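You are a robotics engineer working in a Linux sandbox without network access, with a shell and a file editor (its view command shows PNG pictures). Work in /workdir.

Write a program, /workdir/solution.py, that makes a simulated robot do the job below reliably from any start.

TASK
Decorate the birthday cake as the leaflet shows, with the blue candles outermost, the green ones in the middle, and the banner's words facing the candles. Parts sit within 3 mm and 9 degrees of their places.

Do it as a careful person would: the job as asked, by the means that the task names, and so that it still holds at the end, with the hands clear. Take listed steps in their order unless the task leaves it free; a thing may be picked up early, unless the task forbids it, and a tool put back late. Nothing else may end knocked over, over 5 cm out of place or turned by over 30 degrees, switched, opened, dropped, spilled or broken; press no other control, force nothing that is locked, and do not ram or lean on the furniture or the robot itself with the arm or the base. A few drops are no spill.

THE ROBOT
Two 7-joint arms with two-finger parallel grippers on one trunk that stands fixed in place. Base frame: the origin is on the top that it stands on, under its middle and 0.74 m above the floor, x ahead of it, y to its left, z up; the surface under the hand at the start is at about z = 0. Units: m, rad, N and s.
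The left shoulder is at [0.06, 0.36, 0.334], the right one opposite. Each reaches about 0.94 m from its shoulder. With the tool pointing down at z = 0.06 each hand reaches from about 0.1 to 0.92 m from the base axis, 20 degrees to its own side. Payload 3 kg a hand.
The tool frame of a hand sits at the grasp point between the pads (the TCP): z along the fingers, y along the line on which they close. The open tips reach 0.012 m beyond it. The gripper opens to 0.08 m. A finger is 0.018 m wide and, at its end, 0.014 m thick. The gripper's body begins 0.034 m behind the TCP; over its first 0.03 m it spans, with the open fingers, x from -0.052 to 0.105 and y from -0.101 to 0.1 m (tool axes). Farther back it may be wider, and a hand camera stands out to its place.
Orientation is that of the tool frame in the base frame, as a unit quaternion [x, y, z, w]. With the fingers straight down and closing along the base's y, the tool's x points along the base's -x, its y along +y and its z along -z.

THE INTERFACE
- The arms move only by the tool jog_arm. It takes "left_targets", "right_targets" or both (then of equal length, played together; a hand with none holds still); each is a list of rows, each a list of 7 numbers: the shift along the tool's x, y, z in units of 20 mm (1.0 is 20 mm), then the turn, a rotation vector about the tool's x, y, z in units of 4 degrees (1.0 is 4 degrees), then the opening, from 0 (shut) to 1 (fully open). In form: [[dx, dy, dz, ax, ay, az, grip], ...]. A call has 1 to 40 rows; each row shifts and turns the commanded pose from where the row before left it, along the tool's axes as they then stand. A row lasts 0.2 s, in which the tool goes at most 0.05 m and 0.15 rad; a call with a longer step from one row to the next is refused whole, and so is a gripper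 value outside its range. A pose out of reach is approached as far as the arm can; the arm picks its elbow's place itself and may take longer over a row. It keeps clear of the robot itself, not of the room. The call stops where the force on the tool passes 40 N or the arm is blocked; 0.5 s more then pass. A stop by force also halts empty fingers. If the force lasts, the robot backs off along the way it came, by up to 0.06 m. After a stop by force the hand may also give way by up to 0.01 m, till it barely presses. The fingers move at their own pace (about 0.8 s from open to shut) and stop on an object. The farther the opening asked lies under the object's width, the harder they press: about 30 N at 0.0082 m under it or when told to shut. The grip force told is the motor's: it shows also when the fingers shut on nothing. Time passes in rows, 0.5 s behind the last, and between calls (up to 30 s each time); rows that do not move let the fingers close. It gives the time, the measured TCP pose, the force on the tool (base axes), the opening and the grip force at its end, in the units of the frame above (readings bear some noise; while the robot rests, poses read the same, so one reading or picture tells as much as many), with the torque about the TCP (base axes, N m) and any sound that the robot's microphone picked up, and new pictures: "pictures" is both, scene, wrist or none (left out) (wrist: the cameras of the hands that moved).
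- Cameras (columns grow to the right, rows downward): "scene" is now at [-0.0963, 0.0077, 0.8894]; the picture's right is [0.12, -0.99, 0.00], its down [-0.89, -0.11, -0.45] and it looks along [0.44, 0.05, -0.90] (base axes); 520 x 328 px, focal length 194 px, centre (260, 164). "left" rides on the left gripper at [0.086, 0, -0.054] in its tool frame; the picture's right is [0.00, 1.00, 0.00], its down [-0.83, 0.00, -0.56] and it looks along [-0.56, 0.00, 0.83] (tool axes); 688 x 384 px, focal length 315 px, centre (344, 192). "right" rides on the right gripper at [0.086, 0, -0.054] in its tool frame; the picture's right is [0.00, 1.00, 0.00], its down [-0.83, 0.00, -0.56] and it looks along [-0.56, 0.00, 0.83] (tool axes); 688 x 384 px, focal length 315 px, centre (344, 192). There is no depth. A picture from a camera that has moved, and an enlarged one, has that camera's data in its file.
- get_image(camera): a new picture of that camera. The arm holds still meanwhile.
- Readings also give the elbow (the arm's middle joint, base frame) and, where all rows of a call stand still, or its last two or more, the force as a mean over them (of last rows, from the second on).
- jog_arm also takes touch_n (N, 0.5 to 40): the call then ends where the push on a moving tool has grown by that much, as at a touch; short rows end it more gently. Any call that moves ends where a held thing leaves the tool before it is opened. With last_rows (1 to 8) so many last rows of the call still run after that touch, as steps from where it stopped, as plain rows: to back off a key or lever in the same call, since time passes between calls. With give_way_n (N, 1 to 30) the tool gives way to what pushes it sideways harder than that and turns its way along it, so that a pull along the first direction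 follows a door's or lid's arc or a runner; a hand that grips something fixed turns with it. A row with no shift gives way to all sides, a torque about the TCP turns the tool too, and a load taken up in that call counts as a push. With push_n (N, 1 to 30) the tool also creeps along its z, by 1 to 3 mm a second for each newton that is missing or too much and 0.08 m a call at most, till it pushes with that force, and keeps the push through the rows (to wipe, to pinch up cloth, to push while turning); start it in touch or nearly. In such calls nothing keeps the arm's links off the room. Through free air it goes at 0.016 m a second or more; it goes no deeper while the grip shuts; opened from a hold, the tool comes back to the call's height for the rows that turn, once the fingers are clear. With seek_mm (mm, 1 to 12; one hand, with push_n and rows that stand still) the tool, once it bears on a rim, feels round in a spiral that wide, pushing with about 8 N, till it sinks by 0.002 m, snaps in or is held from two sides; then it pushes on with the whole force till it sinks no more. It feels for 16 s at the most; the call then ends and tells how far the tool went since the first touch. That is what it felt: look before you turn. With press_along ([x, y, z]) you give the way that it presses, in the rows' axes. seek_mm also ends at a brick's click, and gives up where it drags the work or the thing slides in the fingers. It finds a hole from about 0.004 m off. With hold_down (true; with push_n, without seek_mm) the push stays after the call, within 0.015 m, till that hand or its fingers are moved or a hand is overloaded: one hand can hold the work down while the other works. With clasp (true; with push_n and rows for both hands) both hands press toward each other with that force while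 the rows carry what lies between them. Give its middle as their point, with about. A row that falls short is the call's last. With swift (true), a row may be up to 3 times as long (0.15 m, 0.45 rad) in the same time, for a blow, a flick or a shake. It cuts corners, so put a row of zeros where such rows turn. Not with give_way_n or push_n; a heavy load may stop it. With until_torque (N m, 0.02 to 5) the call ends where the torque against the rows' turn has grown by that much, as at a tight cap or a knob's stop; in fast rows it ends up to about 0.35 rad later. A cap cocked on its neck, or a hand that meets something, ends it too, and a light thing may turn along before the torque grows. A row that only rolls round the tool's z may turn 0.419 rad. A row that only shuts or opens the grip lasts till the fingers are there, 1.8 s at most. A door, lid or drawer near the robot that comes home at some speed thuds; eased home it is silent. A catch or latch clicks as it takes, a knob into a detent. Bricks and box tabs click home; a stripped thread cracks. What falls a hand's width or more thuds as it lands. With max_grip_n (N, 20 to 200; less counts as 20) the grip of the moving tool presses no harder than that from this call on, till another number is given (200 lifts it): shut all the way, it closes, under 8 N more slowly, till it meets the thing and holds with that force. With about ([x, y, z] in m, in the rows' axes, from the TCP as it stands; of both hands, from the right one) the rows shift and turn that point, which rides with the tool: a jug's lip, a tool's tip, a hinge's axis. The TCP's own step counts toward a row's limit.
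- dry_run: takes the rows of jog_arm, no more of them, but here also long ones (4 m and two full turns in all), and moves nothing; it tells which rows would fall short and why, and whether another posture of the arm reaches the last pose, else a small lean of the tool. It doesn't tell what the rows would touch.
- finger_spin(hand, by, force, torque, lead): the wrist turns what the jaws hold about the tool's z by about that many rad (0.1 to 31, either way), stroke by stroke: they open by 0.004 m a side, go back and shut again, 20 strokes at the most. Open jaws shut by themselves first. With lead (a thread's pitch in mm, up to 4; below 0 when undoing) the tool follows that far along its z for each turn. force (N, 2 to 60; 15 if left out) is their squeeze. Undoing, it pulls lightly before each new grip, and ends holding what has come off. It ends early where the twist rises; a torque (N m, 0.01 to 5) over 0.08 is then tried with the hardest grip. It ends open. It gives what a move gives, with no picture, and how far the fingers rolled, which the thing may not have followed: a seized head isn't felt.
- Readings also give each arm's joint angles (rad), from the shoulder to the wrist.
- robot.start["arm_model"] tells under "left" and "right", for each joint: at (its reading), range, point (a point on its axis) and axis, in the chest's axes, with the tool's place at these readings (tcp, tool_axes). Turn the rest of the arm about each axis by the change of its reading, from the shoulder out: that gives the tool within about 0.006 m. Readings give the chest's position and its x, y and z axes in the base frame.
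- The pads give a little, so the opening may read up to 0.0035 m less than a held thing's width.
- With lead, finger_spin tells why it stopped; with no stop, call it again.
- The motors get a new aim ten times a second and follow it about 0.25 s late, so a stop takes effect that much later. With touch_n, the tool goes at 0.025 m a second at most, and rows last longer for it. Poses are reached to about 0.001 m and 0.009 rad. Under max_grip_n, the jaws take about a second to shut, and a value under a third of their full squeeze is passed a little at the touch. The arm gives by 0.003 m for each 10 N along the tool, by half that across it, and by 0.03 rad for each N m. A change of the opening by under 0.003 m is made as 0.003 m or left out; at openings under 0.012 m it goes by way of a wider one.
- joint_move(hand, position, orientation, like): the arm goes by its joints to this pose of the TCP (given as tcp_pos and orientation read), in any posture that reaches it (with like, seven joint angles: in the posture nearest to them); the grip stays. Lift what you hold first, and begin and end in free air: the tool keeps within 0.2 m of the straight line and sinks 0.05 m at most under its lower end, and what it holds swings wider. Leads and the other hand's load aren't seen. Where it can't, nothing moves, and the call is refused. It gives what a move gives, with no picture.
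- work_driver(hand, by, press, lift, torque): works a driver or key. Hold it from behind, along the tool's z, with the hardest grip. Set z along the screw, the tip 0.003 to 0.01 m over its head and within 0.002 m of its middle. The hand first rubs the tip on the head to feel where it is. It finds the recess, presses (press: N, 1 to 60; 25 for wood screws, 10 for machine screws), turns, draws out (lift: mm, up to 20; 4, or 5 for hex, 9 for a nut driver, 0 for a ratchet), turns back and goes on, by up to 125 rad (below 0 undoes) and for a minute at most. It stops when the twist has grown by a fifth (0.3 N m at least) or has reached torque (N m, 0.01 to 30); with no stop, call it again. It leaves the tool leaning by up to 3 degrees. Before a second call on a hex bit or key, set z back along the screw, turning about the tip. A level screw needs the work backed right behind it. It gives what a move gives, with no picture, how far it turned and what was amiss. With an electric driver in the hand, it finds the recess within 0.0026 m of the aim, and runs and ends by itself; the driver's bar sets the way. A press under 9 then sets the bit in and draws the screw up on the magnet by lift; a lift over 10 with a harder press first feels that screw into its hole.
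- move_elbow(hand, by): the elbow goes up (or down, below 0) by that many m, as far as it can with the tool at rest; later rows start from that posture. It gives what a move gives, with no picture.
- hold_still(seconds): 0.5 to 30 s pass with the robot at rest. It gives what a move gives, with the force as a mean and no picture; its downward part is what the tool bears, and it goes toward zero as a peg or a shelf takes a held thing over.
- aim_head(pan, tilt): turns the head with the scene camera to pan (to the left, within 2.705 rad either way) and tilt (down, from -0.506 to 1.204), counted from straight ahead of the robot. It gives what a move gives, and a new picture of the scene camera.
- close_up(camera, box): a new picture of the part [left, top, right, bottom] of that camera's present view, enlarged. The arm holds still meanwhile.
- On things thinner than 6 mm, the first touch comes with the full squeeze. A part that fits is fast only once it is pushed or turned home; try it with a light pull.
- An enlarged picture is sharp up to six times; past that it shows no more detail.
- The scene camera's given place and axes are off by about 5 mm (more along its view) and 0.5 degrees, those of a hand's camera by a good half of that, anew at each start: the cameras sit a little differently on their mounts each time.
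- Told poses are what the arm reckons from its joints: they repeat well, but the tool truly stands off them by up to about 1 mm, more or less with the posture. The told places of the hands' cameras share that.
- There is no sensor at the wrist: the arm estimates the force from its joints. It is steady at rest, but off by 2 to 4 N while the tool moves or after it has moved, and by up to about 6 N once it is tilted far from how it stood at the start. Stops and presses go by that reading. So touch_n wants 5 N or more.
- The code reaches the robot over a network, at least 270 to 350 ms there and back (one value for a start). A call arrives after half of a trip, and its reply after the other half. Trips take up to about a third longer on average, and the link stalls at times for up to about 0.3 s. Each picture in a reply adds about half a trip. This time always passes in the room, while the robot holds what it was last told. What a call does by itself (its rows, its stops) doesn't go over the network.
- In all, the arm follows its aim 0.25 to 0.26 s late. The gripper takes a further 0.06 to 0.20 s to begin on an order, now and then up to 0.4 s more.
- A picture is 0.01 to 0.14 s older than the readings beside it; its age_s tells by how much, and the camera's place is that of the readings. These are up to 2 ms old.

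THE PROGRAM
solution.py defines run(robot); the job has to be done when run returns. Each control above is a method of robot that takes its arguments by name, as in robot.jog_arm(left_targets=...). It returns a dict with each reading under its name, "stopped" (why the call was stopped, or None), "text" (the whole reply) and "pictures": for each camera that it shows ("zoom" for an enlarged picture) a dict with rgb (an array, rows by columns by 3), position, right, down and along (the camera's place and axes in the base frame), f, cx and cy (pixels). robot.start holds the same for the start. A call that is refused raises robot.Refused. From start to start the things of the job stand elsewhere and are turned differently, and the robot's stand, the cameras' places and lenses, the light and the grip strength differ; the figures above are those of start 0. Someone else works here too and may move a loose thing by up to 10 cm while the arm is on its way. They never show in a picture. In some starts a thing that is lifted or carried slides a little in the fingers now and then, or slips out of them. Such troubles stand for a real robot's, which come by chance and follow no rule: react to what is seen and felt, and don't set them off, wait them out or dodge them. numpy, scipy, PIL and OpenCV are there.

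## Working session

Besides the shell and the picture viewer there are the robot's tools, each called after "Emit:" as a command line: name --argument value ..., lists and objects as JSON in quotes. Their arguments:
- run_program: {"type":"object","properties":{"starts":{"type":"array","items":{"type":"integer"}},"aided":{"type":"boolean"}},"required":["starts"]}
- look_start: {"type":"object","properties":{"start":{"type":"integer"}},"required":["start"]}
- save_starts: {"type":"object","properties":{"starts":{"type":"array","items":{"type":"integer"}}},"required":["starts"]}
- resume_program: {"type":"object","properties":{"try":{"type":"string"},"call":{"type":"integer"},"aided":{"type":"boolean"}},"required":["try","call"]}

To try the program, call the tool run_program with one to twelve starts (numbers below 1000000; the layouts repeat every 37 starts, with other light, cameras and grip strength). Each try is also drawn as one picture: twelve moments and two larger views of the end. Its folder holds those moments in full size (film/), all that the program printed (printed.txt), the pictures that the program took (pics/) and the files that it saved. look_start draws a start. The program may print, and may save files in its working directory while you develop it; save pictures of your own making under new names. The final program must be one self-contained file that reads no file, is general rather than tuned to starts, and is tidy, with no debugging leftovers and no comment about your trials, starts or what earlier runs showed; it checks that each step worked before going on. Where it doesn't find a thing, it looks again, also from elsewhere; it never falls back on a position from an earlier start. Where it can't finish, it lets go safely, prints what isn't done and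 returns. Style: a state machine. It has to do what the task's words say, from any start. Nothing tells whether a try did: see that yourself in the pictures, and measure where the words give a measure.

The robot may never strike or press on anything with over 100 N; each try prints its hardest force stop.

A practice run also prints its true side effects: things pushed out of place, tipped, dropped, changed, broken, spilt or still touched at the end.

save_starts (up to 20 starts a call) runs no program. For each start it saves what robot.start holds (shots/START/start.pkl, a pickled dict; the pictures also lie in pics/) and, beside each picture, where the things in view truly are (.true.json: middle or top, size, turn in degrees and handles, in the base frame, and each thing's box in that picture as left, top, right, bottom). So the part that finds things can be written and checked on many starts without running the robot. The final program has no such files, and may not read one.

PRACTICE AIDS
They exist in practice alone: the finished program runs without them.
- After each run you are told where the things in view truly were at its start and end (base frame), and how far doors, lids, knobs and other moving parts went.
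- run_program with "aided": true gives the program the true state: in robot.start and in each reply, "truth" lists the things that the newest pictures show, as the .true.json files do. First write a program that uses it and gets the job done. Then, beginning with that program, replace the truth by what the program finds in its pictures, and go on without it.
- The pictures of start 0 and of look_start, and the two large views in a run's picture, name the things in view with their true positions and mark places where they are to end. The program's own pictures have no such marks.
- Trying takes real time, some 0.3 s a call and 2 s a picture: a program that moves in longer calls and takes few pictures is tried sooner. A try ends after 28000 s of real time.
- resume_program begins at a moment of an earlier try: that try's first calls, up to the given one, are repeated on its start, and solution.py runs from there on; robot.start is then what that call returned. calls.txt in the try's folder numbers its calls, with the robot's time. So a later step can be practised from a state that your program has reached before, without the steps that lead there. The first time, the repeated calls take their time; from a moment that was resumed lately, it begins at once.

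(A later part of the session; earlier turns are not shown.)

```bash
cd /workdir; cat src/j_job.py
```

```text
# ---------------------------------------------------------------- the state machine

OVERHEAD = np.array([[0, 1, 0], [1, 0, 0], [0, 0, -1.0]])  # a camera that looks straight down
GOOD_FIT = 0.5
SURE_FIT = 0.62
HOVER = 5 * MM
MOST_SURVEYS = 5
MOST_FAILURES = 10


class Job:
    """Each state does one step, checks it, and returns the next state."""

    def __init__(self, robot):
        self.rng = np.random.default_rng(0)
        self.table = Table(self.rng)
        self.crew = Crew(robot, self.table, self.rng)
        self.seat = self.part = self.reach = self.onward = self.marks = self.drop = self.hunt = None
        self.offsets = {}  # of the cameras, as found on the marks of the present seat
        self.calibrated = set()
        self.surveys = self.plans = 0

    def work(self):
        state = self.prepare
        while state:
            state = self.step(state)

    def step(self, state):
        try:
            return state()
        except Lost as loss:
            print(loss)
            self.table.parts.remove(loss.part)
            self.hunt = Search(self.table, loss.part.middle)
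        except Trouble as trouble:
            print(trouble)
        return self.recover

    # ------------------------------------------------------------ looking round

    def prepare(self):
        for hand in HANDS:
            self.crew.jog(hand, self.crew.aim[hand].shifted(max(0.44 - self.crew.aim[hand].p[2], 0) * UP))
        return self.survey

    def overhead_view(self, hand, y):
        crew, count = self.crew, 200
        spots = (0.33, y, 0.57) + self.rng.normal(size=(count, 3)) * 0.012 * min(self.surveys, 4)
        spin = self.rng.normal(size=(count, 3)) * DEG * (2, 3, 3) - 4 * DEG * EY
        tools = Pose(spots, rotation(spin) @ OVERHEAD) @ CAMERA_MOUNT.inverse()
        found = postures(crew.fixed_space(), hand, [tools], crew.opening[hand], 0.0, crew.q[hand], least=0.02, most=1)
        if not found:
            raise Trouble("there is no view from above")
        crew.travel(hand, found[0].q)
        if hand not in self.calibrated and not crew.holds_part(hand):
            crew.jog(hand, opening=FULL_OPENING)
            if calibrate_camera(crew, hand, self.rng):
                self.calibrated.add(hand)
        view = crew.shoot(hand)
        view.cast = crew.cast[hand] = np.median(view.chroma, axis=(0, 1))
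        view.screens = []
        return view

    def survey(self):
        """Finds the cake, the stands, the leaflets and the loose parts."""
        table, crew = self.table, self.crew
        self.surveys += 1
        views = [self.overhead_view("right", -0.4), self.overhead_view("left", 0.0)]
        centre = table.find_cake(views)
        if centre is None:
            raise Trouble("the cake is not to be seen")
        top = crew.shoot("left" if centre[1] > -0.2 else "right", centre + CAKE_TOP * UP + 0.09 * heading(circle(12)))
        top.screens, top.doubt = [], 0.5 * MM
        if not table.fit_cake(centre, [top]):
            raise Trouble("the holes in the cake are not to be made out")
        views.append(self.overhead_view("left", 0.36))
        table.find_boards(views)
        table.find_leaflets(views)
        if not (table.stand and table.leaflets):
            raise Trouble("the candle stand or the leaflet is not to be seen")
        if not self.hunt:
            table.find_walls(views)
            table.find_clutter(views)
            table.read_candle_colours(crew.shoot("right", table.stand.corners, 0.02).without(*table.parts))
            self.hunt = Search(table, min([*table.boards, table.cake], key=lambda t: t.shape is not BOARD_SHAPE).pose.p)
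        self.gather("left", views[-1])
        return self.carry if crew.load else self.choose

    def gather(self, hand, view):
        """Takes a closer look at whatever might be a missing part, and notes those that are."""
        table = self.table
        for kind, colour in table.missing():
            for spot in sorted(table.stray_spots(view, colour), key=lambda spot: norm(spot - self.hunt.middle))[:10]:
                if (kind, colour) not in table.missing():
                    break
                close = self.crew.shoot(hand, [spot], 0.012 + 1.2 * kind.shape.radius)
                fit = table.fit_loose(kind, spot, [close])[0]
                part = Part(kind.shape, fit.pose, kind, colour, views=[close])
                is_new = all(norm(part.middle - known.middle) > 0.009 for known in table.parts)
                if is_new and fit.quality > SURE_FIT and colour_share(part, colour, close) > 0.25:
                    table.parts.append(part)
        view.screens = table.screens()
        self.hunt.note(view)

    def search(self):
        """Looks for missing parts at places that no view has shown yet."""
        crew, points = self.crew, self.hunt.next_points()
        if points is None:
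            self.hunt = Search(self.table, self.hunt.middle)
            raise Trouble("a part is not to be found")
        hand = crew.look_at(points, crew.eyes_round(points.mean(0), (0.3, 0.5), (50, 90)))
        self.gather(hand, crew.shoot(hand))
        return self.choose

    # ------------------------------------------------------------ fetching a part

    def choose(self):
        """Takes the next seat in the leaflet's order."""
        table = self.table
        open_seats = [seat for seat in table.seats if not seat.part and seat.failures < MOST_FAILURES
                      and all(under.part for under in seat.on)]
        if not open_seats:
            return self.finish
        self.seat, self.plans = open_seats[0], 0
        spare = table.spare_parts(self.seat.kind, self.seat.colour)
        if not spare or (table.missing() and self.hunt.looks < 3):
            return self.search
        self.part = min(spare, key=lambda part: (part.base is not table.cake, part.failures))
        pose = table.seat_pose(self.seat, table.marks(self.seat)).shifted(self.seat.kind.drop * UP)
        self.onward = onward_costs(self.crew.fixed_space([self.part]), self.seat.kind, pose)
        return self.plan

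    def space_round_part(self):
        """The free space for taking the part; after failures, other loose parts may be nudged."""
        loose = [part for part in self.table.parts if not part.base] if self.part.failures > 1 else []
        return self.crew.fixed_space([self.part, *loose])

    def plan(self):
        """Chooses the hand and the hold with which the part is taken."""
        part, holds = self.part, self.part.kind.holds
        self.plans += 1
        costs = [hold.cost for hold in holds] + self.rng.uniform(0, 0.7, len(holds)) * part.failures
        found = [reach for hand in HANDS for reach in reaches(
            self.space_round_part(), hand, part.kind, part.pose, holds, self.onward[hand] + costs, self.crew.q[hand], 1)]
        if not found or self.plans > 4:
            raise Trouble(f"no hand gets at the {part.kind.name}")
        self.reach = min(found, key=lambda reach: reach.cost)
        return self.approach

    def approach(self):
        """Comes to the part in two steps, measuring it anew before each."""
        part, reach, crew, table = self.part, self.reach, self.crew, self.table
        hand, relative = reach.hand, part.pose.inverse() @ reach.tool
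        crew.travel(hand, reach.q)
        crew.jog(hand, opening=reach.hold.opening)
        wide = crew.shoot(hand)
        for thing in (table.cake, table.stand, *table.boards):
            if norm(thing.pose.p - part.pose.p) < 0.19 and thing.shape is not RACK_SHAPE:
                if table.has_moved(thing, wide):
                    return self.start_over
                if thing is not table.cake:
                    table.refit_board(thing, [wide])
        views = []
        for station in (1, 2):
            views.append(crew.shoot(hand, part.corners))
            self.measure_part(views)
            if part.colour != self.seat.colour:
                return self.choose
            tool = part.pose @ relative
            distance, angle = tool.gap_to(reach.tool)
            gap = sweep_clearance(self.space_round_part(), stations_of(join([tool])), reach.hold.opening)[0]
            if distance > 0.012 or angle > 15 * DEG or gap < -0.5 * MM:
                part.views += views[-1:]
                return self.plan
            if station == 1:
                crew.steer(hand, stations_of(tool)[1])
        self.grip(hand, tool, reach.hold)
        crew.load = Load(hand, part, Hold(part.pose.inverse() @ crew.tool[hand], reach.hold.width, 0.0))
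        axis = part.pose.z if part.base else UP
        part.base, part.views = None, []
        crew.steer(hand, crew.tool[hand].shifted(0.025 * axis), crew.tool[hand].shifted(LIFT * UP), speed=0.06)
        return self.carry

    def measure_part(self, views):
        """Finds the part again, where it stands or lies."""
        part, kind = self.part, self.part.kind
        views = [view.without(part) for view in views]
        if part.base:
            spin = 25 * DEG if kind is STAR else None
            freedom = part_freedom(kind, part.pose, 2 * MM, 0.5 * MM, 1.5 * DEG, spin, part.pose.p)
        else:
            part.pose = self.table.grounded(part.shape, part.pose, (part.views + views)[-2])
            freedom = part_freedom(kind, part.pose, 2.5 * MM, 0.5 * MM, 5 * DEG)
        earlier = [view.without(part) for view in part.views[-2:]]
        fit = fit_pose(part.shape, part.pose, freedom, views + earlier, self.rng, 2000)
        if fit.support[0] < 0.7 and not part.base:
            spot = part.pose.at(*part.shape.centroid)
            fit = max([fit, *self.table.fit_loose(kind, spot, views + earlier)], key=lambda fit: fit.evidence)
        if fit.support[len(views) - 1] < 0.4:
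            if part.base and part.failures < 3:
                raise Trouble(f"the {kind.name} is not to be made out")
            raise Lost(part, "is no longer there")
        part.pose = fit.pose
        if kind is CANDLE:
            part.colour = max(CANDLE_SPOTS.values(), key=lambda colour: colour_share(part, colour, views[0]))

    def grip(self, hand, tool, hold):
        """Goes in to the tool pose and shuts the fingers; backs out again if that fails."""
        crew, start = self.crew, self.crew.tool[hand]
        crew.steer(hand, tool, speed=0.025, touch_n=TOUCH_FORCE)
        if norm(crew.tool[hand].p - tool.p) < 3 * MM:
            crew.jog(hand, opening=0, max_grip_n=GRIP_FORCE)
            if max(hold.width - 5 * MM, MM) < crew.opening[hand] < hold.width + 3.5 * MM:
                return
        found = crew.opening[hand]
        crew.jog(hand, opening=max(hold.opening, found + 0.006))
        crew.steer(hand, start, speed=0.08)
        self.part.views = self.part.views[-1:]
        raise Trouble(f"the {hand} hand did not get hold of the {self.part.kind.name}")

    def measure_held(self, views):
        """Finds how the part sits in the fingers."""
        crew, part = self.crew, self.crew.carried()
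        tool, views = crew.tool[crew.load.hand], [view.without(part) for view in views]
        wobble = (5 if part.kind is ROSE else 2) * DEG
        for slide in (1, 4):
            freedom = Freedom(tool.at(0, 0, PAD_MIDDLE), 1.5 * MM * tool.R.T * [[slide], [0.7], [slide]],
                              [wobble * tool.x, 4 * DEG * slide * tool.y, wobble * tool.z])
            fit = fit_pose(part.shape, part.pose, freedom, views, self.rng, 1200 * slide)
            if fit.quality > (SURE_FIT if slide == 1 else 0.4):
                crew.note_grasp(fit.pose)
                return
        crew.jog(crew.load.hand)
        raise Trouble(f"the {part.kind.name} is not to be made out in the fingers")

    def carry(self):
        """Decides whether this hand seats the part or passes it on."""
        crew, table, kind = self.crew, self.table, self.part.kind
        hand = crew.load.hand
        view = crew.shoot(hand, crew.carried().corners)
        if self.part.shape.outline(self.part.pose, view.without(self.part)).lengths.sum() > 40:
            self.measure_held([view])
        hold, pose = crew.load.hold, table.seat_pose(self.seat, table.marks(self.seat))
        for self.drop in kind.drop + kind.sink * np.array([0, 0.1, 0.2]):
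            found = reaches(crew.fixed_space(), hand, kind, pose.shifted(self.drop * UP), [hold],
                            [seating_cost(kind, hold)], crew.q[hand], 1)
            if found and found[0].cost < self.onward[OTHER[hand]].min() + PASS_COST + 1.5:
                self.reach = found[0]
                return self.align
        return self.hand_over

    def hand_over(self):
        """Passes the part to the other hand."""
        crew, part = self.crew, self.part
        giver, taker = crew.load.hand, OTHER[crew.load.hand]
        for give, take in pass_plans(crew.fixed_space(), giver, crew.load.hold, part, self.onward[taker], self.rng):
            crew.jog(taker, opening=take.hold.opening)
            crew.travel(giver, give.q)
            if crew.try_travel(taker, take.q[0]):
                break
        else:
            raise Trouble(f"the {part.kind.name} cannot be passed on")
        relative = (give.tool @ give.hold.tool.inverse()).inverse() @ take.tool
        for station in (1, 2):
            views = [crew.shoot(hand, crew.carried().corners) for hand in (taker, giver)]
            views[0].doubt, views[1].doubt = 0.3 * MM, 1.2 * MM
            self.measure_held(views)
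            tool = part.pose @ relative
            if hand_gaps(crew.tool[giver].inverse() @ join([tool]), take.hold.opening, give.hold.opening)[0] < 0:
                raise Trouble(f"the {part.kind.name} has slid in the fingers")
            if station == 1:
                crew.steer(taker, pass_stations(tool)[1], speed=0.1)
        self.grip(taker, tool, take.hold)
        crew.load = Load(taker, part, Hold(part.pose.inverse() @ crew.tool[taker], take.hold.width, 0.0))
        crew.jog(giver, opening=give.hold.opening)
        crew.steer(giver, crew.tool[giver].shifted(-STANDOFF * crew.tool[giver].z), speed=0.08)
        return self.carry

    # ------------------------------------------------------------ seating it

    def post_observer(self):
        """Brings the free hand's camera to where it sees the seat from another side than the working hand's."""
        crew, reach, part = self.crew, self.reach, self.part
        hand, mouths = OTHER[reach.hand], mouths_of(self.marks)
        hover = reach.tool.shifted((part.kind.sink + HOVER - self.drop) * UP)
        points = np.concatenate([mouths + rise * UP for rise in (-0.005 if self.seat.on else 0.001, 0.006, 0.015)])
        screens = self.table.screens([part, *self.marks]) + crew.arm_screens(reach.hand, reach.q[2])[1:]
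        screens.append(Thing(hand_shape(round(crew.opening[reach.hand], 3)), hover))
        eyes = crew.eyes_round(mouths.mean(0), (0.15, 0.42), (10, 35) if self.seat.on else (20, 45), 1500)
        sights = mouths.mean(0) - eyes
        cost = 5 * dot(unit(sights), unit(mouths.mean(0) - hover.at(*CAMERA_MOUNT.p))) ** 2 + 4 * norm(sights)
        space = crew.space_beside(reach.hand, reach.q[1:])
        for posture in crew.lookouts(hand, space, points, eyes, screens, cost, 6):
            if crew.try_travel(hand, posture.q[0]):
                return
        raise Trouble(f"the {hand} camera gets no view of the seat")

    def seat_views(self, points):
        views = [self.crew.shoot(hand, points) for hand in HANDS]
        for hand, view in zip(HANDS, views):
            if hand in self.offsets:
                view.pose, view.doubt = view.pose.shifted(self.offsets[hand]), 0.3 * MM
        return views

    def register(self, views, known):
        """Finds the seat's marks, and shifts each view so that it shows them where they are taken to be."""
        for mark in self.marks:
            shift, tilt = (0.3 * MM, 0.4 * DEG) if known else (2.5 * MM, 1.5 * DEG)
            turns = [tilt * mark.pose.x, tilt * mark.pose.y] if self.seat.on else []
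            freedom = Freedom(mouths_of([mark])[0], [shift * EX, shift * EY, 0.4 * shift * UP], turns)
            fit = fit_pose(mark.shape, mark.pose, freedom, [view.without(mark) for view in views], self.rng, 2500)
            if fit.quality < GOOD_FIT:
                raise Trouble(f"the seat of {self.seat} is not to be made out")
            mark.pose = fit.pose
            for hand, view, pixels, support in zip(HANDS, views, fit.shifts, fit.support):
                if support > GOOD_FIT:
                    offset = -view.pose.R[:, :2] @ pixels / view.scale_at(mark.middle)
                    view.pose, view.doubt = view.pose.shifted(offset), 0.08 * MM
                    self.offsets[hand] = self.offsets.get(hand, 0) + offset

    def tool_for(self, height):
        """The tool pose at which the held part stands so high above its seat, lined up with it."""
        part, seat = self.crew.carried(), self.table.seat_pose(self.seat, self.marks)
        if part.kind.is_round:
            axes = swing(part.pose.z, seat.z) @ part.pose.R
        else:
            turned = seat @ part.kind.spins
            axes = turned.R[turned.gap_to(part.pose)[1].argmin()]
        return Pose(seat.p + height * seat.z, axes) @ self.crew.load.hold.tool

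    def align(self):
        """Lines the part up just above its seat, till both cameras agree that it is."""
        crew, table, part, hand = self.crew, self.table, self.part, self.reach.hand
        self.marks, self.offsets = table.marks(self.seat), {}
        crew.travel(hand, self.reach.q[::-1])
        if table.has_moved(table.cake, crew.shoot(hand)):
            return self.start_over
        self.post_observer()
        if table.has_moved(table.cake, crew.shoot(OTHER[hand])):
            return self.start_over
        lower_end = part.shape.corners[part.shape.corners[:, 2] < 0.07]
        for attempt in range(5):
            mouths = mouths_of(self.marks)
            below = mouths - (0.02 if self.seat.on else 0) * UP
            views = self.seat_views(np.concatenate([crew.carried().pose.to_world(lower_end), mouths, below]))
            self.register(views, attempt > 0)
            self.measure_held(views)
            tool = self.tool_for(part.kind.sink + HOVER)
            miss = (tool @ crew.load.hold.tool.inverse()).p - part.pose.p
            if norm(miss[:2]) < MM and abs(miss[2]) < 2 * MM and tool.gap_to(crew.tool[hand])[1] < 1.5 * DEG:
                return self.insert
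            if crew.steer(hand, *([tool.shifted(0.015 * UP)] if attempt == 0 else []), tool, speed=0.08):
                break
        raise Trouble(f"the {part.kind.name} does not come to rest over its seat")

    def insert(self):
        """Lowers the part gently, and lets go just short of the end."""
        crew, kind, hand = self.crew, self.part.kind, self.reach.hand
        for _ in range(3):
            tool = self.tool_for(kind.sink + 2 * MM)
            if norm((tool.p - crew.tool[hand].p)[:2]) > 0.25 * MM:
                crew.steer(hand, tool, speed=0.02)
        above, inside, home = (self.tool_for(height) for height in (kind.sink + 0.02, kind.sink - 4 * MM, self.drop))
        stopped = crew.steer(hand, inside, speed=0.005, touch_n=TOUCH_FORCE)
        stopped = stopped or crew.steer(hand, home, speed=0.012, touch_n=TOUCH_FORCE)
        short = crew.tool[hand].p[2] - home.p[2]
        if stopped and short > 0.45 * (kind.sink - self.drop):
            crew.steer(hand, above, speed=0.04)
            raise Trouble(f"the {kind.name} does not go in")
        part, opening, crew.load = crew.carried(), crew.load.hold.opening, None
        part.pose, part.base = part.pose.shifted(-(short + self.drop) * UP), self.table.cake
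        crew.jog(hand, opening=opening)
        crew.steer(hand, stations_of(crew.tool[hand])[1], speed=0.08)
        return self.check

    def check(self):
        """Makes sure that the part stands in its seat."""
        part, seat = self.part, self.table.seat_pose(self.seat, self.marks)
        views = [view.without(part) for view in self.seat_views(part.corners[part.corners[:, 2] > CAKE_TOP])]
        mouth = mouths_of(self.marks).mean(0)
        freedom = part_freedom(part.kind, part.pose, 0.7 * MM, 3 * MM, 2.5 * DEG, 5 * DEG, mouth)
        fit = fit_pose(part.shape, part.pose, freedom, views, self.rng, 2500)
        if fit.quality < 0.4:
            raise Lost(part, "has not stayed in its seat")
        part.pose = fit.pose
        if (fit.pose.p - seat.p) @ seat.z > 4 * MM or angle_between(fit.pose.z, UP) > 8 * DEG:
            raise Trouble(f"{self.seat} has not gone home")
        self.seat.part = part
        print(f"{self.seat} is in place")
        return self.choose

    # ------------------------------------------------------------ trouble, and the end

    def start_over(self):
        print("something has been moved")
        self.seat.failures += 1
        return self.survey if self.seat.failures < MOST_FAILURES else self.recover

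    def recover(self):
        """Tries again, now and then with a fresh look at the table or a fresh grip."""
        if not self.seat:
            return self.survey if self.surveys < MOST_SURVEYS else self.finish
        self.seat.failures += 1
        if self.part:
            self.part.failures += 1
        if self.seat.failures > MOST_FAILURES + 2:
            return self.finish
        if self.crew.load and (self.seat.failures >= MOST_FAILURES or self.seat.failures % 4 == 0):
            return self.put_down
        if self.seat.failures % 4 == 3:
            return self.survey
        return self.carry if self.crew.load else self.choose

    def put_down(self):
        """Lays the held part on a free place of the table."""
        crew, count = self.crew, 600
        hand, opening, space = crew.load.hand, crew.load.hold.opening, crew.fixed_space()
        balls = crew.load_balls(hand)
        spin = rotation(self.rng.normal(size=(count, 3)) * (0.4, 0.4, 2))
        tools = Pose(self.rng.uniform((0.2, -0.4, 0), (0.6, 0.4, 0), (count, 3)), spin @ TOOL_DOWN)
        lowest = tools.to_world(balls[:, :3])[..., 2].min(-1)
        tools = tools.shifted((3 * MM - lowest)[:, None] * UP)
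        room = replace(space, low=space.low - UP).hand_clearance(tools, opening, balls)
        cost = np.where(room > 0.025, 30 * tools.p[:, 2] - 50 * room, np.inf)
        found = postures(space, hand, [tools.shifted(LIFT * UP), tools], opening, cost, crew.q[hand], most=1)
        if not found:
            raise Trouble("there is no free place on the table")
        crew.travel(hand, found[0].q)
        crew.steer(hand, tools[found[0].index], speed=0.025, touch_n=TOUCH_FORCE)
        part, crew.load = crew.carried(), None
        crew.jog(hand, opening=opening)
        crew.steer(hand, crew.tool[hand].shifted(LIFT * UP), speed=0.08)
        raise Lost(part, "has been put down")

    def finish(self):
        """Takes the hands clear and tells what is not done."""
        for seat in self.table.seats:
            if not seat.part:
                print(f"not done: {seat}")
        for hand in HANDS:
            try:
                self.crew.make_way(hand)
            except (Trouble, Lost) as trouble:
                print(trouble)


def run(robot):
    Job(robot).work()
```

```bash
cd /workdir; cat src/f_kit.py src/h_plan.py src/i_crew.py
```

```text
# ---------------------------------------------------------------- the kit

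# Parts have their origin at the lower end and their z along the axis. Sizes are in millimetres.
SPIKE = lathe((0.4, 0), (2, 3.6), (2, 22.5))
ROSE_SHAPE = Shape(SPIKE, lathe((11.4, 22), (13.4, 28), (13.6, 34), (9.5, 39), (5, 41.5), slack=0.8))
HOLDER_SHAPE = Shape(SPIKE, lathe((8, 22), (10.6, 24.4), (10.6, 25), slack=0.5), lathe((7, 24.5), (7, 37)))
POST_SHAPE = Shape(lathe((1.5, 0), (3, 3), (3, 147), (1.5, 150)), lathe((6, 112), (6, 117)))
CANDLE_SHAPE = Shape(lathe((3, 0), (4, 1.5), (4, 66), (1.5, 69), slack=0.1), lathe((0.4, 68), (0.4, 74), sides=6))


def star_ray(angle):
    rim = [(radius * np.sin(angle + by), 21 + radius * np.cos(angle + by))
           for radius, by in ((0, 0), (7.6, -36 * DEG), (17, 0), (7.6, 36 * DEG))]
    return Solid([(x, y, z) for x, z in rim for y in (-3, 3)])


STAR_SHAPE = Shape(lathe((6, 0), (6, 10)), *map(star_ray, circle(5)))
BANNER_SHAPE = Shape(block((-50, -1.5, 0), (50, 1.5, 28)), block((-55, -1.5, 13), (55, 1.5, 25)),
                     *(lathe((7, 13), (7, 25), at=(x, 0)) for x in (-60, 60)))

PAD_MIDDLE = 3.25 * MM
FINGER_PLAY = 5 * MM  # between an opened finger and the part
LEANS = DEG * np.array([0, 22, -22, 45, -45, 66, -66, 90, -90, 114, -114, 135, -135, 158, -158, 180])


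@dataclass(eq=False)
class Hold:
    """A way to hold a part: the tool's pose in the part's frame."""
    tool: Pose
    width: float
    cost: float

    @property
    def opening(self):
        return round(max(self.width + 2 * FINGER_PLAY, 0.016), 4)


def holds_on(width, height, leans=LEANS, depths=(0,), cost=0.0, clear=0, x=0, closing=np.eye(3)):
    """Holds whose pads centre on the height, or with clear (+1, -1) stay just above or below it."""
    holds = []
    for lean, depth in zip(*grid(leans, depths)):
        axes = closing @ turn(EY, lean) @ TOOL_DOWN
        extent = 6 + 4.25 * (abs(np.sin(lean)) + abs(np.cos(lean))) - clear * depth * np.cos(lean)
        point = MM * np.array([x, 0, height + clear * extent])
        holds.append(Hold(Pose(point - (PAD_MIDDLE + depth * MM) * axes[:, 2], axes), width * MM, cost + 0.15 * depth))
    return holds


@dataclass(eq=False)
class Kind:
    name: str
    shape: Shape
    colour: str
    turns: int  # in so many turns about its axis it looks the same
    mouth: float  # the height on the part at which it begins to enter its seat
    sink: float  # how far it goes in from there
    drop: float  # how far above its place it is let go
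    rests: np.ndarray  # the ways it can lie about
    offered: list  # holds, some of which may not fit

    @property
    def is_round(self):
        return self.turns > 2

    @property
    def tips(self):
        """The points of the part that enter its seat first."""
        return MM * np.array([(x, 0, 0) for x in ((-60, 60) if self is BANNER else (0,))]) + self.mouth * UP

    @cached_property
    def holds(self):
        """The holds at which the hand clears the part, shut and on its way in."""
        points = np.concatenate([self.shape.corners, self.shape.edges[0][::3]])
        return [hold for hold in self.offered
                if hand_distance(hold.tool.to_local(points), hold.width + 2 * MM).min() > 0.3 * MM
                and all(hand_distance(hold.tool.to_local(points) + back * UP, hold.opening).min() > MM
                        for back in (0, 0.015, 0.03))]

    @cached_property
    def spins(self):
        return Pose(R=turn(UP, circle(self.turns)))


TILTS = turn(EY, DEG * np.array([10, 40, 68, 90, 109, 143, 175]))
LEVEL = turn(EY, DEG * np.array([90]))
FLAT = turn(EX, DEG * np.array([90, -90]))
ACROSS, HALF_TURN = turn(UP, np.pi / 2), turn(UP, np.pi)
SPIKE_HOLDS = holds_on(4, 22, LEANS[5:], clear=-1)

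ROSE = Kind("rose", ROSE_SHAPE, "red", 24, 0, 22 * MM, 3 * MM, TILTS,
            holds_on(28, 35, LEANS[:9]) + SPIKE_HOLDS)
HOLDER = Kind("candle holder", HOLDER_SHAPE, "white", 24, 0, 22 * MM, 2.5 * MM, TILTS,
              holds_on(14, 25, LEANS[:9], (0, 3), clear=1) + SPIKE_HOLDS)
POST = Kind("post", POST_SHAPE, "yellow", 24, 0, 40 * MM, 3 * MM, LEVEL,
            holds_on(6, 134, LEANS[:9], (0, 5)) + holds_on(6, 80, LEANS[3:13], (0, 5), cost=0.3))
CANDLE = Kind("candle", CANDLE_SHAPE, "", 24, 0, 10 * MM, 2 * MM, LEVEL,
              holds_on(8, 55, LEANS[:9], (0, 5)) + holds_on(8, 22, LEANS[3:], (0, 5), cost=0.5))
STAR = Kind("star", STAR_SHAPE, "yellow", 2, 0, 10 * MM, 1.5 * MM, FLAT,
            holds_on(6, 24, LEANS[:9]) + holds_on(12, -3, LEANS[7:9], (0, 4), cost=2, closing=ACROSS))
BANNER = Kind("banner", BANNER_SHAPE, "teal", 1, 13 * MM, 33 * MM, 2 * MM, FLAT,
              [hold for side in (np.eye(3), HALF_TURN) for x in (0, -25, 25)
               for hold in holds_on(3, 19, LEANS[:5], cost=abs(x) / 25, x=x, closing=side)])

# The cake, with x along the banner and y from the candles toward it.
CAKE_TOP = 87 * MM
CAKE_SHAPE = Shape(lathe((125, 0), (125, 4), sides=36), lathe((101, 4), (101, 83), sides=36))
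BEADS = with_radius(0.096 * heading(circle(72)) + 0.0885 * UP, 0.0062)
ROSE_SPOTS = ((0, -14), (-34, 8), (34, 8))
POST_SPOTS = ((-60, 48), (60, 48))
CANDLE_SPOTS = {(-68.6, -18.4): "blue", (-50.2, -50.2): "yellow", (-18.4, -68.6): "green",
                (18.4, -68.6): "green", (50.2, -50.2): "yellow", (68.6, -18.4): "blue"}
RING_PATTERN = Pattern("pink", 0.096 * heading(circle(48)) + 0.09 * UP,
                       np.resize([0.086, 0.076], 48)[:, None] * heading(circle(48)) + 0.09 * UP)


def hole(kind, spot=(0, 0)):
    radius = 3.4 if kind is POST else 2.6
    return lathe((radius, -1), (radius, -0.95), at=spot, slack=0.15, sides=16)


# The stand that holds the posts, stars, banner and candles, with the places of these.
STAND_SHAPE = Shape(block((-95, -90, 0), (95, 90, 24), slack=0.5), step=4 * MM)
STOCK = ([(POST, (x, 68, 6)) for x in (-75.5, 75.5)] + [(STAR, (x, 70, 29)) for x in (-28, 28)]
         + [(BANNER, (0, 26, 24))] + [(CANDLE, (x, y, 6)) for x in (-60, 0, 60) for y in (-20, -65)])
PEGS = with_radius(MM * np.array([(x, y, z) for x, y in ((-28, 70), (28, 70), (-60, 26), (60, 26))
                                  for z in (30, 38, 46)]), 0.004)
BOARD_SHAPE = Shape(block((-95, -85, 0), (95, 85, 30), slack=0.5), step=4 * MM)
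RACK_SHAPE = Shape(block((-108, -108, 0), (108, 108, 110)))
BOARD_PATTERN = border_pattern("wood", *polygon_border(
    [(-95, -90, 20), (95, -90, 20), (95, 90, 20), (-95, 90, 20), (-95, -90, 20)], 9), (24, 6, 14))
BANNER_PATTERN = Pattern("teal", MM * np.stack(grid(np.arange(-60, 61, 10), [23, 26, 29], [38, 50]), -1),
                         MM * np.stack(grid(np.arange(-60, 61, 10), [-23, -26, -29], [38, 50]), -1))

# A leaflet stands like a tent; x runs from its foot toward its ridge.
LEAFLET_SHAPE = Shape(Solid([(x, y, z) for x, z in ((-96, 0), (96, 265), (200, 0)) for y in (-210, 210)]))
LEAFLET_PATTERN = border_pattern("light", *polygon_border(
    [(30, 210, 174), (-96, 210, 0), (-96, -210, 0), (30, -210, 174)], 15), (4, 9, 4, 16))
ARM_BASE_SHAPE = Shape(lathe((80, 0), (80, 60), (62, 150)), block((-160, -98, 0), (25, 98, 25)),
                       block((-160, -80, 0), (0, 80, 140)))


# ---------------------------------------------------------------- choosing holds

STANDOFF = 0.05  # behind a hold, along the tool
RISE = 0.05  # of the entry over the standoff
LIFT = 0.08
PASS_COST = 3.0


@dataclass
class Reach:
    """A way for a hand to come to a part or its seat, with the postures at entry, standoff, hold and lift."""
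    hand: str
    hold: Hold
    tool: Pose
    q: np.ndarray
    cost: float


def stations_of(tool):
    standoff = tool.shifted(-STANDOFF * tool.z)
    return [standoff.shifted(RISE * UP), standoff, tool, tool.shifted(LIFT * UP)]


def reaches(space, hand, kind, pose, holds, costs, near, most):
    """The best reach for each of the holds on a part at the pose, the cheapest first."""
    found = []
    for opening in {hold.opening for hold in holds}:
        which, spin = grid([i for i, hold in enumerate(holds) if hold.opening == opening], np.arange(kind.turns))
        tools = pose @ kind.spins[spin] @ join([hold.tool for hold in holds])[which]
        found += [Reach(hand, holds[which[p.index]], tools[p.index], p.q, p.cost) for p in postures(
            space, hand, stations_of(tools), opening, np.asarray(costs)[which], near, which, most=most)]
    return sorted(found, key=lambda reach: reach.cost)


def seating_cost(kind, hold):
    """Upright holds are better, and so are those from which the hand's camera sees past the part to its seat."""
    view = View(hold.tool @ CAMERA_MOUNT, FOCAL_LENGTH, PICTURE_SIZE / 2)
    points = np.concatenate([kind.tips, kind.tips - 0.012 * UP])
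    fingers = Thing(hand_shape(round(hold.width, 3), 6), hold.tool)
    seen = view.contains(view.project(points), 15) & ~fingers.hides(points, view.pose.p, MM)
    steep = np.clip((32 * DEG - angle_between(view.pose.p, UP)) / (10 * DEG), 0, 1)
    return hold.cost + 0.3 * angle_between(hold.tool.z, -UP) ** 2 + max(steep, 2 - 2 * seen.mean())


def can_pass(kind, first, second):
    """A rough test whether two hands find room on the part with these holds."""
    others = kind.spins @ second.tool
    apart = norm(others.at(0, 0, PAD_MIDDLE) - first.tool.at(0, 0, PAD_MIDDLE)) > 0.02
    return (apart & (angle_between(others.z, first.tool.z) > 85 * DEG)).any()


def onward_costs(space, kind, seat_pose):
    """For each hand and hold, what it costs to seat the part from there, with up to two passes."""
    holds = kind.holds
    seating_costs = [seating_cost(kind, hold) for hold in holds]
    costs = {hand: np.full(len(holds), np.inf) for hand in HANDS}
    for hand in HANDS:
        for reach in reaches(space, hand, kind, seat_pose, holds, seating_costs, None, len(holds)):
            costs[hand][holds.index(reach.hold)] = reach.cost
    passes = np.array([[PASS_COST + a.cost if can_pass(kind, a, b) else np.inf for b in holds] for a in holds])
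    for _ in range(2):
        costs = {hand: np.minimum(costs[hand], (passes + costs[OTHER[hand]]).min(1)) for hand in HANDS}
    return costs


def pass_stations(tool):
    return [tool.shifted(-back * tool.z) for back in (0.075, 0.03, 0)]


def pass_plans(space, giver, held, part, onward, rng, count=5000):
    """Yields ways to pass the part on: the giver's reach and the taker's, the best first."""
    taker, kind = OTHER[giver], part.kind
    which, spin = grid(np.nonzero(np.isfinite(onward))[0], np.arange(kind.turns))
    if not len(which):
        return
    takes = held.tool.inverse() @ kind.spins[spin] @ join([hold.tool for hold in kind.holds])[which]
    gaps = np.zeros(len(which))
    for opening in {hold.opening for hold in kind.holds}:
        alike = np.array([kind.holds[i].opening == opening for i in which])
        if alike.any():
            gaps[alike] = hand_gaps(takes[alike], opening, held.opening)
    pair_costs = np.where(gaps > 1.5 * MM, onward[which] + 1.5 * np.maximum(1 - gaps / 0.005, 0), np.inf)
    pair_costs += np.maximum(angle_between(takes.z, -UP) - 60 * DEG, 0)
    if np.isinf(pair_costs.min()):
        return
    chances = np.exp(pair_costs.min() - pair_costs)
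    pair = rng.choice(len(which), count, p=chances / chances.sum())
    across = unit(-SIDE[giver] * EY + 0.35 * rng.normal(size=(count, 3)))
    axes = turn(across, rng.uniform(-np.pi, np.pi, count)) @ swing(unit(UP - takes.z[pair]), across)
    gives = Pose(rng.uniform((0.25, -0.2, 0.18), (0.55, 0.2, 0.4), (count, 3)), axes)
    tools = gives @ takes[pair]
    sights = [unit(gives.p - pose.at(*CAMERA_MOUNT.p)) for pose in (gives, tools)]
    costs = pair_costs[pair] + least_strain(taker, tools) + 3 * gives.p[:, 2] + dot(*sights) ** 2
    costs[space.distance(gives.p) < 0.06] = np.inf
    backs = gives.shifted(-STANDOFF * gives.z)
    for give in postures(space, giver, [gives, backs], held.opening, costs, least=0.02, most=25):
        hold, tool = kind.holds[which[pair[give.index]]], tools[[give.index]]
        stations = pass_stations(tool)
        if sweep_clearance(space, stations, hold.opening)[0] < 0.02:
            continue
        shared = space.with_arm(giver, give.q[0], held.opening)
        for take in postures(shared, taker, stations, hold.opening):
            yield (Reach(giver, held, gives[give.index], give.q, give.cost),
                   Reach(taker, hold, tool[0], take.q, onward[which[pair[give.index]]]))


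def hand_gaps(tools, opening, other_opening):
    """Between a hand that comes to the tool poses and another hand at the origin."""
    gaps = np.zeros(len(tools.p))
    facing = tools.z[:, 2] < 0.1
    tools = tools[facing]
    gaps[facing] = np.min([np.minimum(hand_distance(at.to_world(hand_points(opening)), other_opening).min(-1),
                                      hand_distance(at.to_local(hand_points(other_opening)), opening).min(-1))
                           for at in (tools, tools.shifted(-0.015 * tools.z))], axis=0)
    return gaps


# ---------------------------------------------------------------- the two arms at the table

GRIP_FORCE = 20
TOUCH_FORCE = 5


@dataclass
class Load:
    """A part in a hand."""
    hand: str
    part: Part
    hold: Hold


class Crew(Body):
    """Moves the arms among the things on the table, and takes pictures with what is known to stand in the way."""

    def __init__(self, robot, table, rng):
        super().__init__(robot)
        self.table, self.rng = table, rng
        self.load = None

    def holds_part(self, hand):
        return self.load is not None and self.load.hand == hand

    def carried(self):
        """The held part, at its present pose."""
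        self.load.part.pose = self.tool[self.load.hand] @ self.load.hold.tool.inverse()
        return self.load.part

    def note_grasp(self, pose):
        """Takes a measured pose of the held part as its place in the fingers."""
        self.load.hold = Hold(pose.inverse() @ self.tool[self.load.hand], self.load.hold.width, 0.0)
        self.carried()

    def check_load(self):
        if self.load and self.opening[self.load.hand] < max(self.load.hold.width - 5 * MM, MM):
            part, self.load = self.carried(), None
            raise Lost(part, "has slipped out of the fingers")

    def jog(self, hand, *targets, **options):
        stopped = super().jog(hand, *targets, **options)
        self.check_load()
        return stopped

    def joint_move(self, hand, q, splits=3):
        try:
            super().joint_move(hand, q, splits)
        finally:
            self.check_load()

    def load_balls(self, hand):
        if not self.holds_part(hand):
            return NO_BALLS
        return moved_balls(self.load.hold.tool.inverse(), self.load.part.shape.balls)

    def fixed_space(self, without=()):
        return replace(self.table.space([*without, self.load.part] if self.load else without), refused=self.refused)

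    def space_beside(self, hand, stations=None, space=None):
        """The free space with this hand's arm in it, where it is or at the stations."""
        space = space or self.fixed_space()
        for q in [self.q[hand]] if stations is None else stations:
            space = space.with_arm(hand, q, self.opening[hand], self.load_balls(hand))
        return space

    def try_travel(self, hand, goal):
        space = self.space_beside(OTHER[hand])
        route = find_route(space, hand, self.q[hand], goal, self.opening[hand], self.load_balls(hand), self.rng)
        for q in route or ():
            self.joint_move(hand, q)
        return route is not None

    def travel(self, hand, stations):
        """Goes to the first of the postures; the other arm first makes way for all of them."""
        other, bare = OTHER[hand], Space(-9 * np.ones(3), 9 * np.ones(3))
        for attempt in range(3):
            if attempt:
                self.make_way(other, [self.q[hand], *stations])
            space = self.space_beside(other, space=bare)
            gap = space.clearance(hand, stations, self.opening[hand], self.load_balls(hand)).min()
            if gap > (0.004 if attempt else 0.03) and self.try_travel(hand, stations[0]):
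                return
        raise Trouble(f"the {hand} arm finds no way")

    def make_way(self, hand, stations=None):
        """Takes the arm up and out to its own side, clear of the other arm at the stations."""
        count, side = 300, SIDE[hand]
        spots = self.rng.uniform((0.15, 0.2, 0.4), (0.55, 0.7, 0.65), (count, 3))
        tools = Pose(spots * (1, side, 1), rotation(self.rng.normal(size=(count, 3)) * (0.3, 0.3, 0.8)) @ TOOL_DOWN)
        space = self.space_beside(OTHER[hand], stations)
        cost = 4 * norm(spots - (0.4, 0.55, 0.5))
        for posture in postures(space, hand, [tools], self.opening[hand], cost, self.q[hand], least=0.035, most=4):
            if self.try_travel(hand, posture.q[0]):
                return True
        return False

    def steer(self, hand, *targets, **options):
        """Like jog, but allows for how far the tool stands off its commanded pose."""
        offset = self.tool[hand].inverse() @ self.aim[hand]
        return self.jog(hand, *(target @ offset for target in targets), **options)

    def arm_screens(self, hand, q):
        return [Thing(hand_shape(round(self.opening[hand], 3)), tool_pose(hand, q)),
                Balls(with_radius(arm_balls(hand, q), ARM_BALLS[:, 4]))]

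    def shoot(self, hand, points=None, margin=0.008):
        """A picture, or a close-up of the points."""
        view = self.picture(hand) if points is None else self.close_up(hand, points, margin)
        if self.load:
            self.carried()
        fingers = Thing(hand_shape(round(self.opening[hand], 3), 6), self.tool[hand])
        view.in_way = [fingers, *self.arm_screens(OTHER[hand], self.q[OTHER[hand]])]
        view.screens = self.table.screens()
        view.doubt = 0.3 * MM + 0.004 * (view.pose.p[2] if points is None else norm(np.mean(points, 0) - view.pose.p))
        return view

    def eyes_round(self, target, distances, elevations, count=900):
        """Random places for a camera round the target."""
        rise, distance = self.rng.uniform(*elevations, count)[:, None] * DEG, self.rng.uniform(*distances, count)
        directions = np.cos(rise) * heading(self.rng.uniform(-np.pi, np.pi, count)) + np.sin(rise) * UP
        return target + distance[:, None] * directions

    def lookouts(self, hand, space, points, eyes, screens, cost=0.0, most=4):
        """Postures from which the hand's camera has the points in sight."""
        hidden = np.mean([~in_sight(screens, eyes, point, 1.5 * MM) for point in points], axis=0)
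        cost = np.where(hidden < 0.5, cost + 6 * hidden, np.inf)
        tools = view_poses(points.mean(0), eyes, self.rng)
        return postures(space, hand, [tools], self.opening[hand], cost, self.q[hand], least=0.025, most=most)

    def look_at(self, points, eyes, cost=0.0, without=()):
        """Brings whichever free hand does it best to one of the eyes, and returns that hand."""
        space, screens = self.fixed_space(), self.table.screens(without)
        found = [(posture, hand) for hand in HANDS if not self.holds_part(hand)
                 for posture in self.lookouts(hand, space, points, eyes, screens, cost, 2)]
        for posture, hand in sorted(found, key=lambda pair: pair[0].cost):
            try:
                self.travel(hand, posture.q)
            except Trouble as trouble:
                print(trouble)
                continue
            if not in_sight(self.arm_screens(OTHER[hand], self.q[OTHER[hand]]), points, self.camera(hand).p, 0.02).all():
                self.make_way(OTHER[hand])
            return hand
        raise Trouble("no camera gets a view")
```

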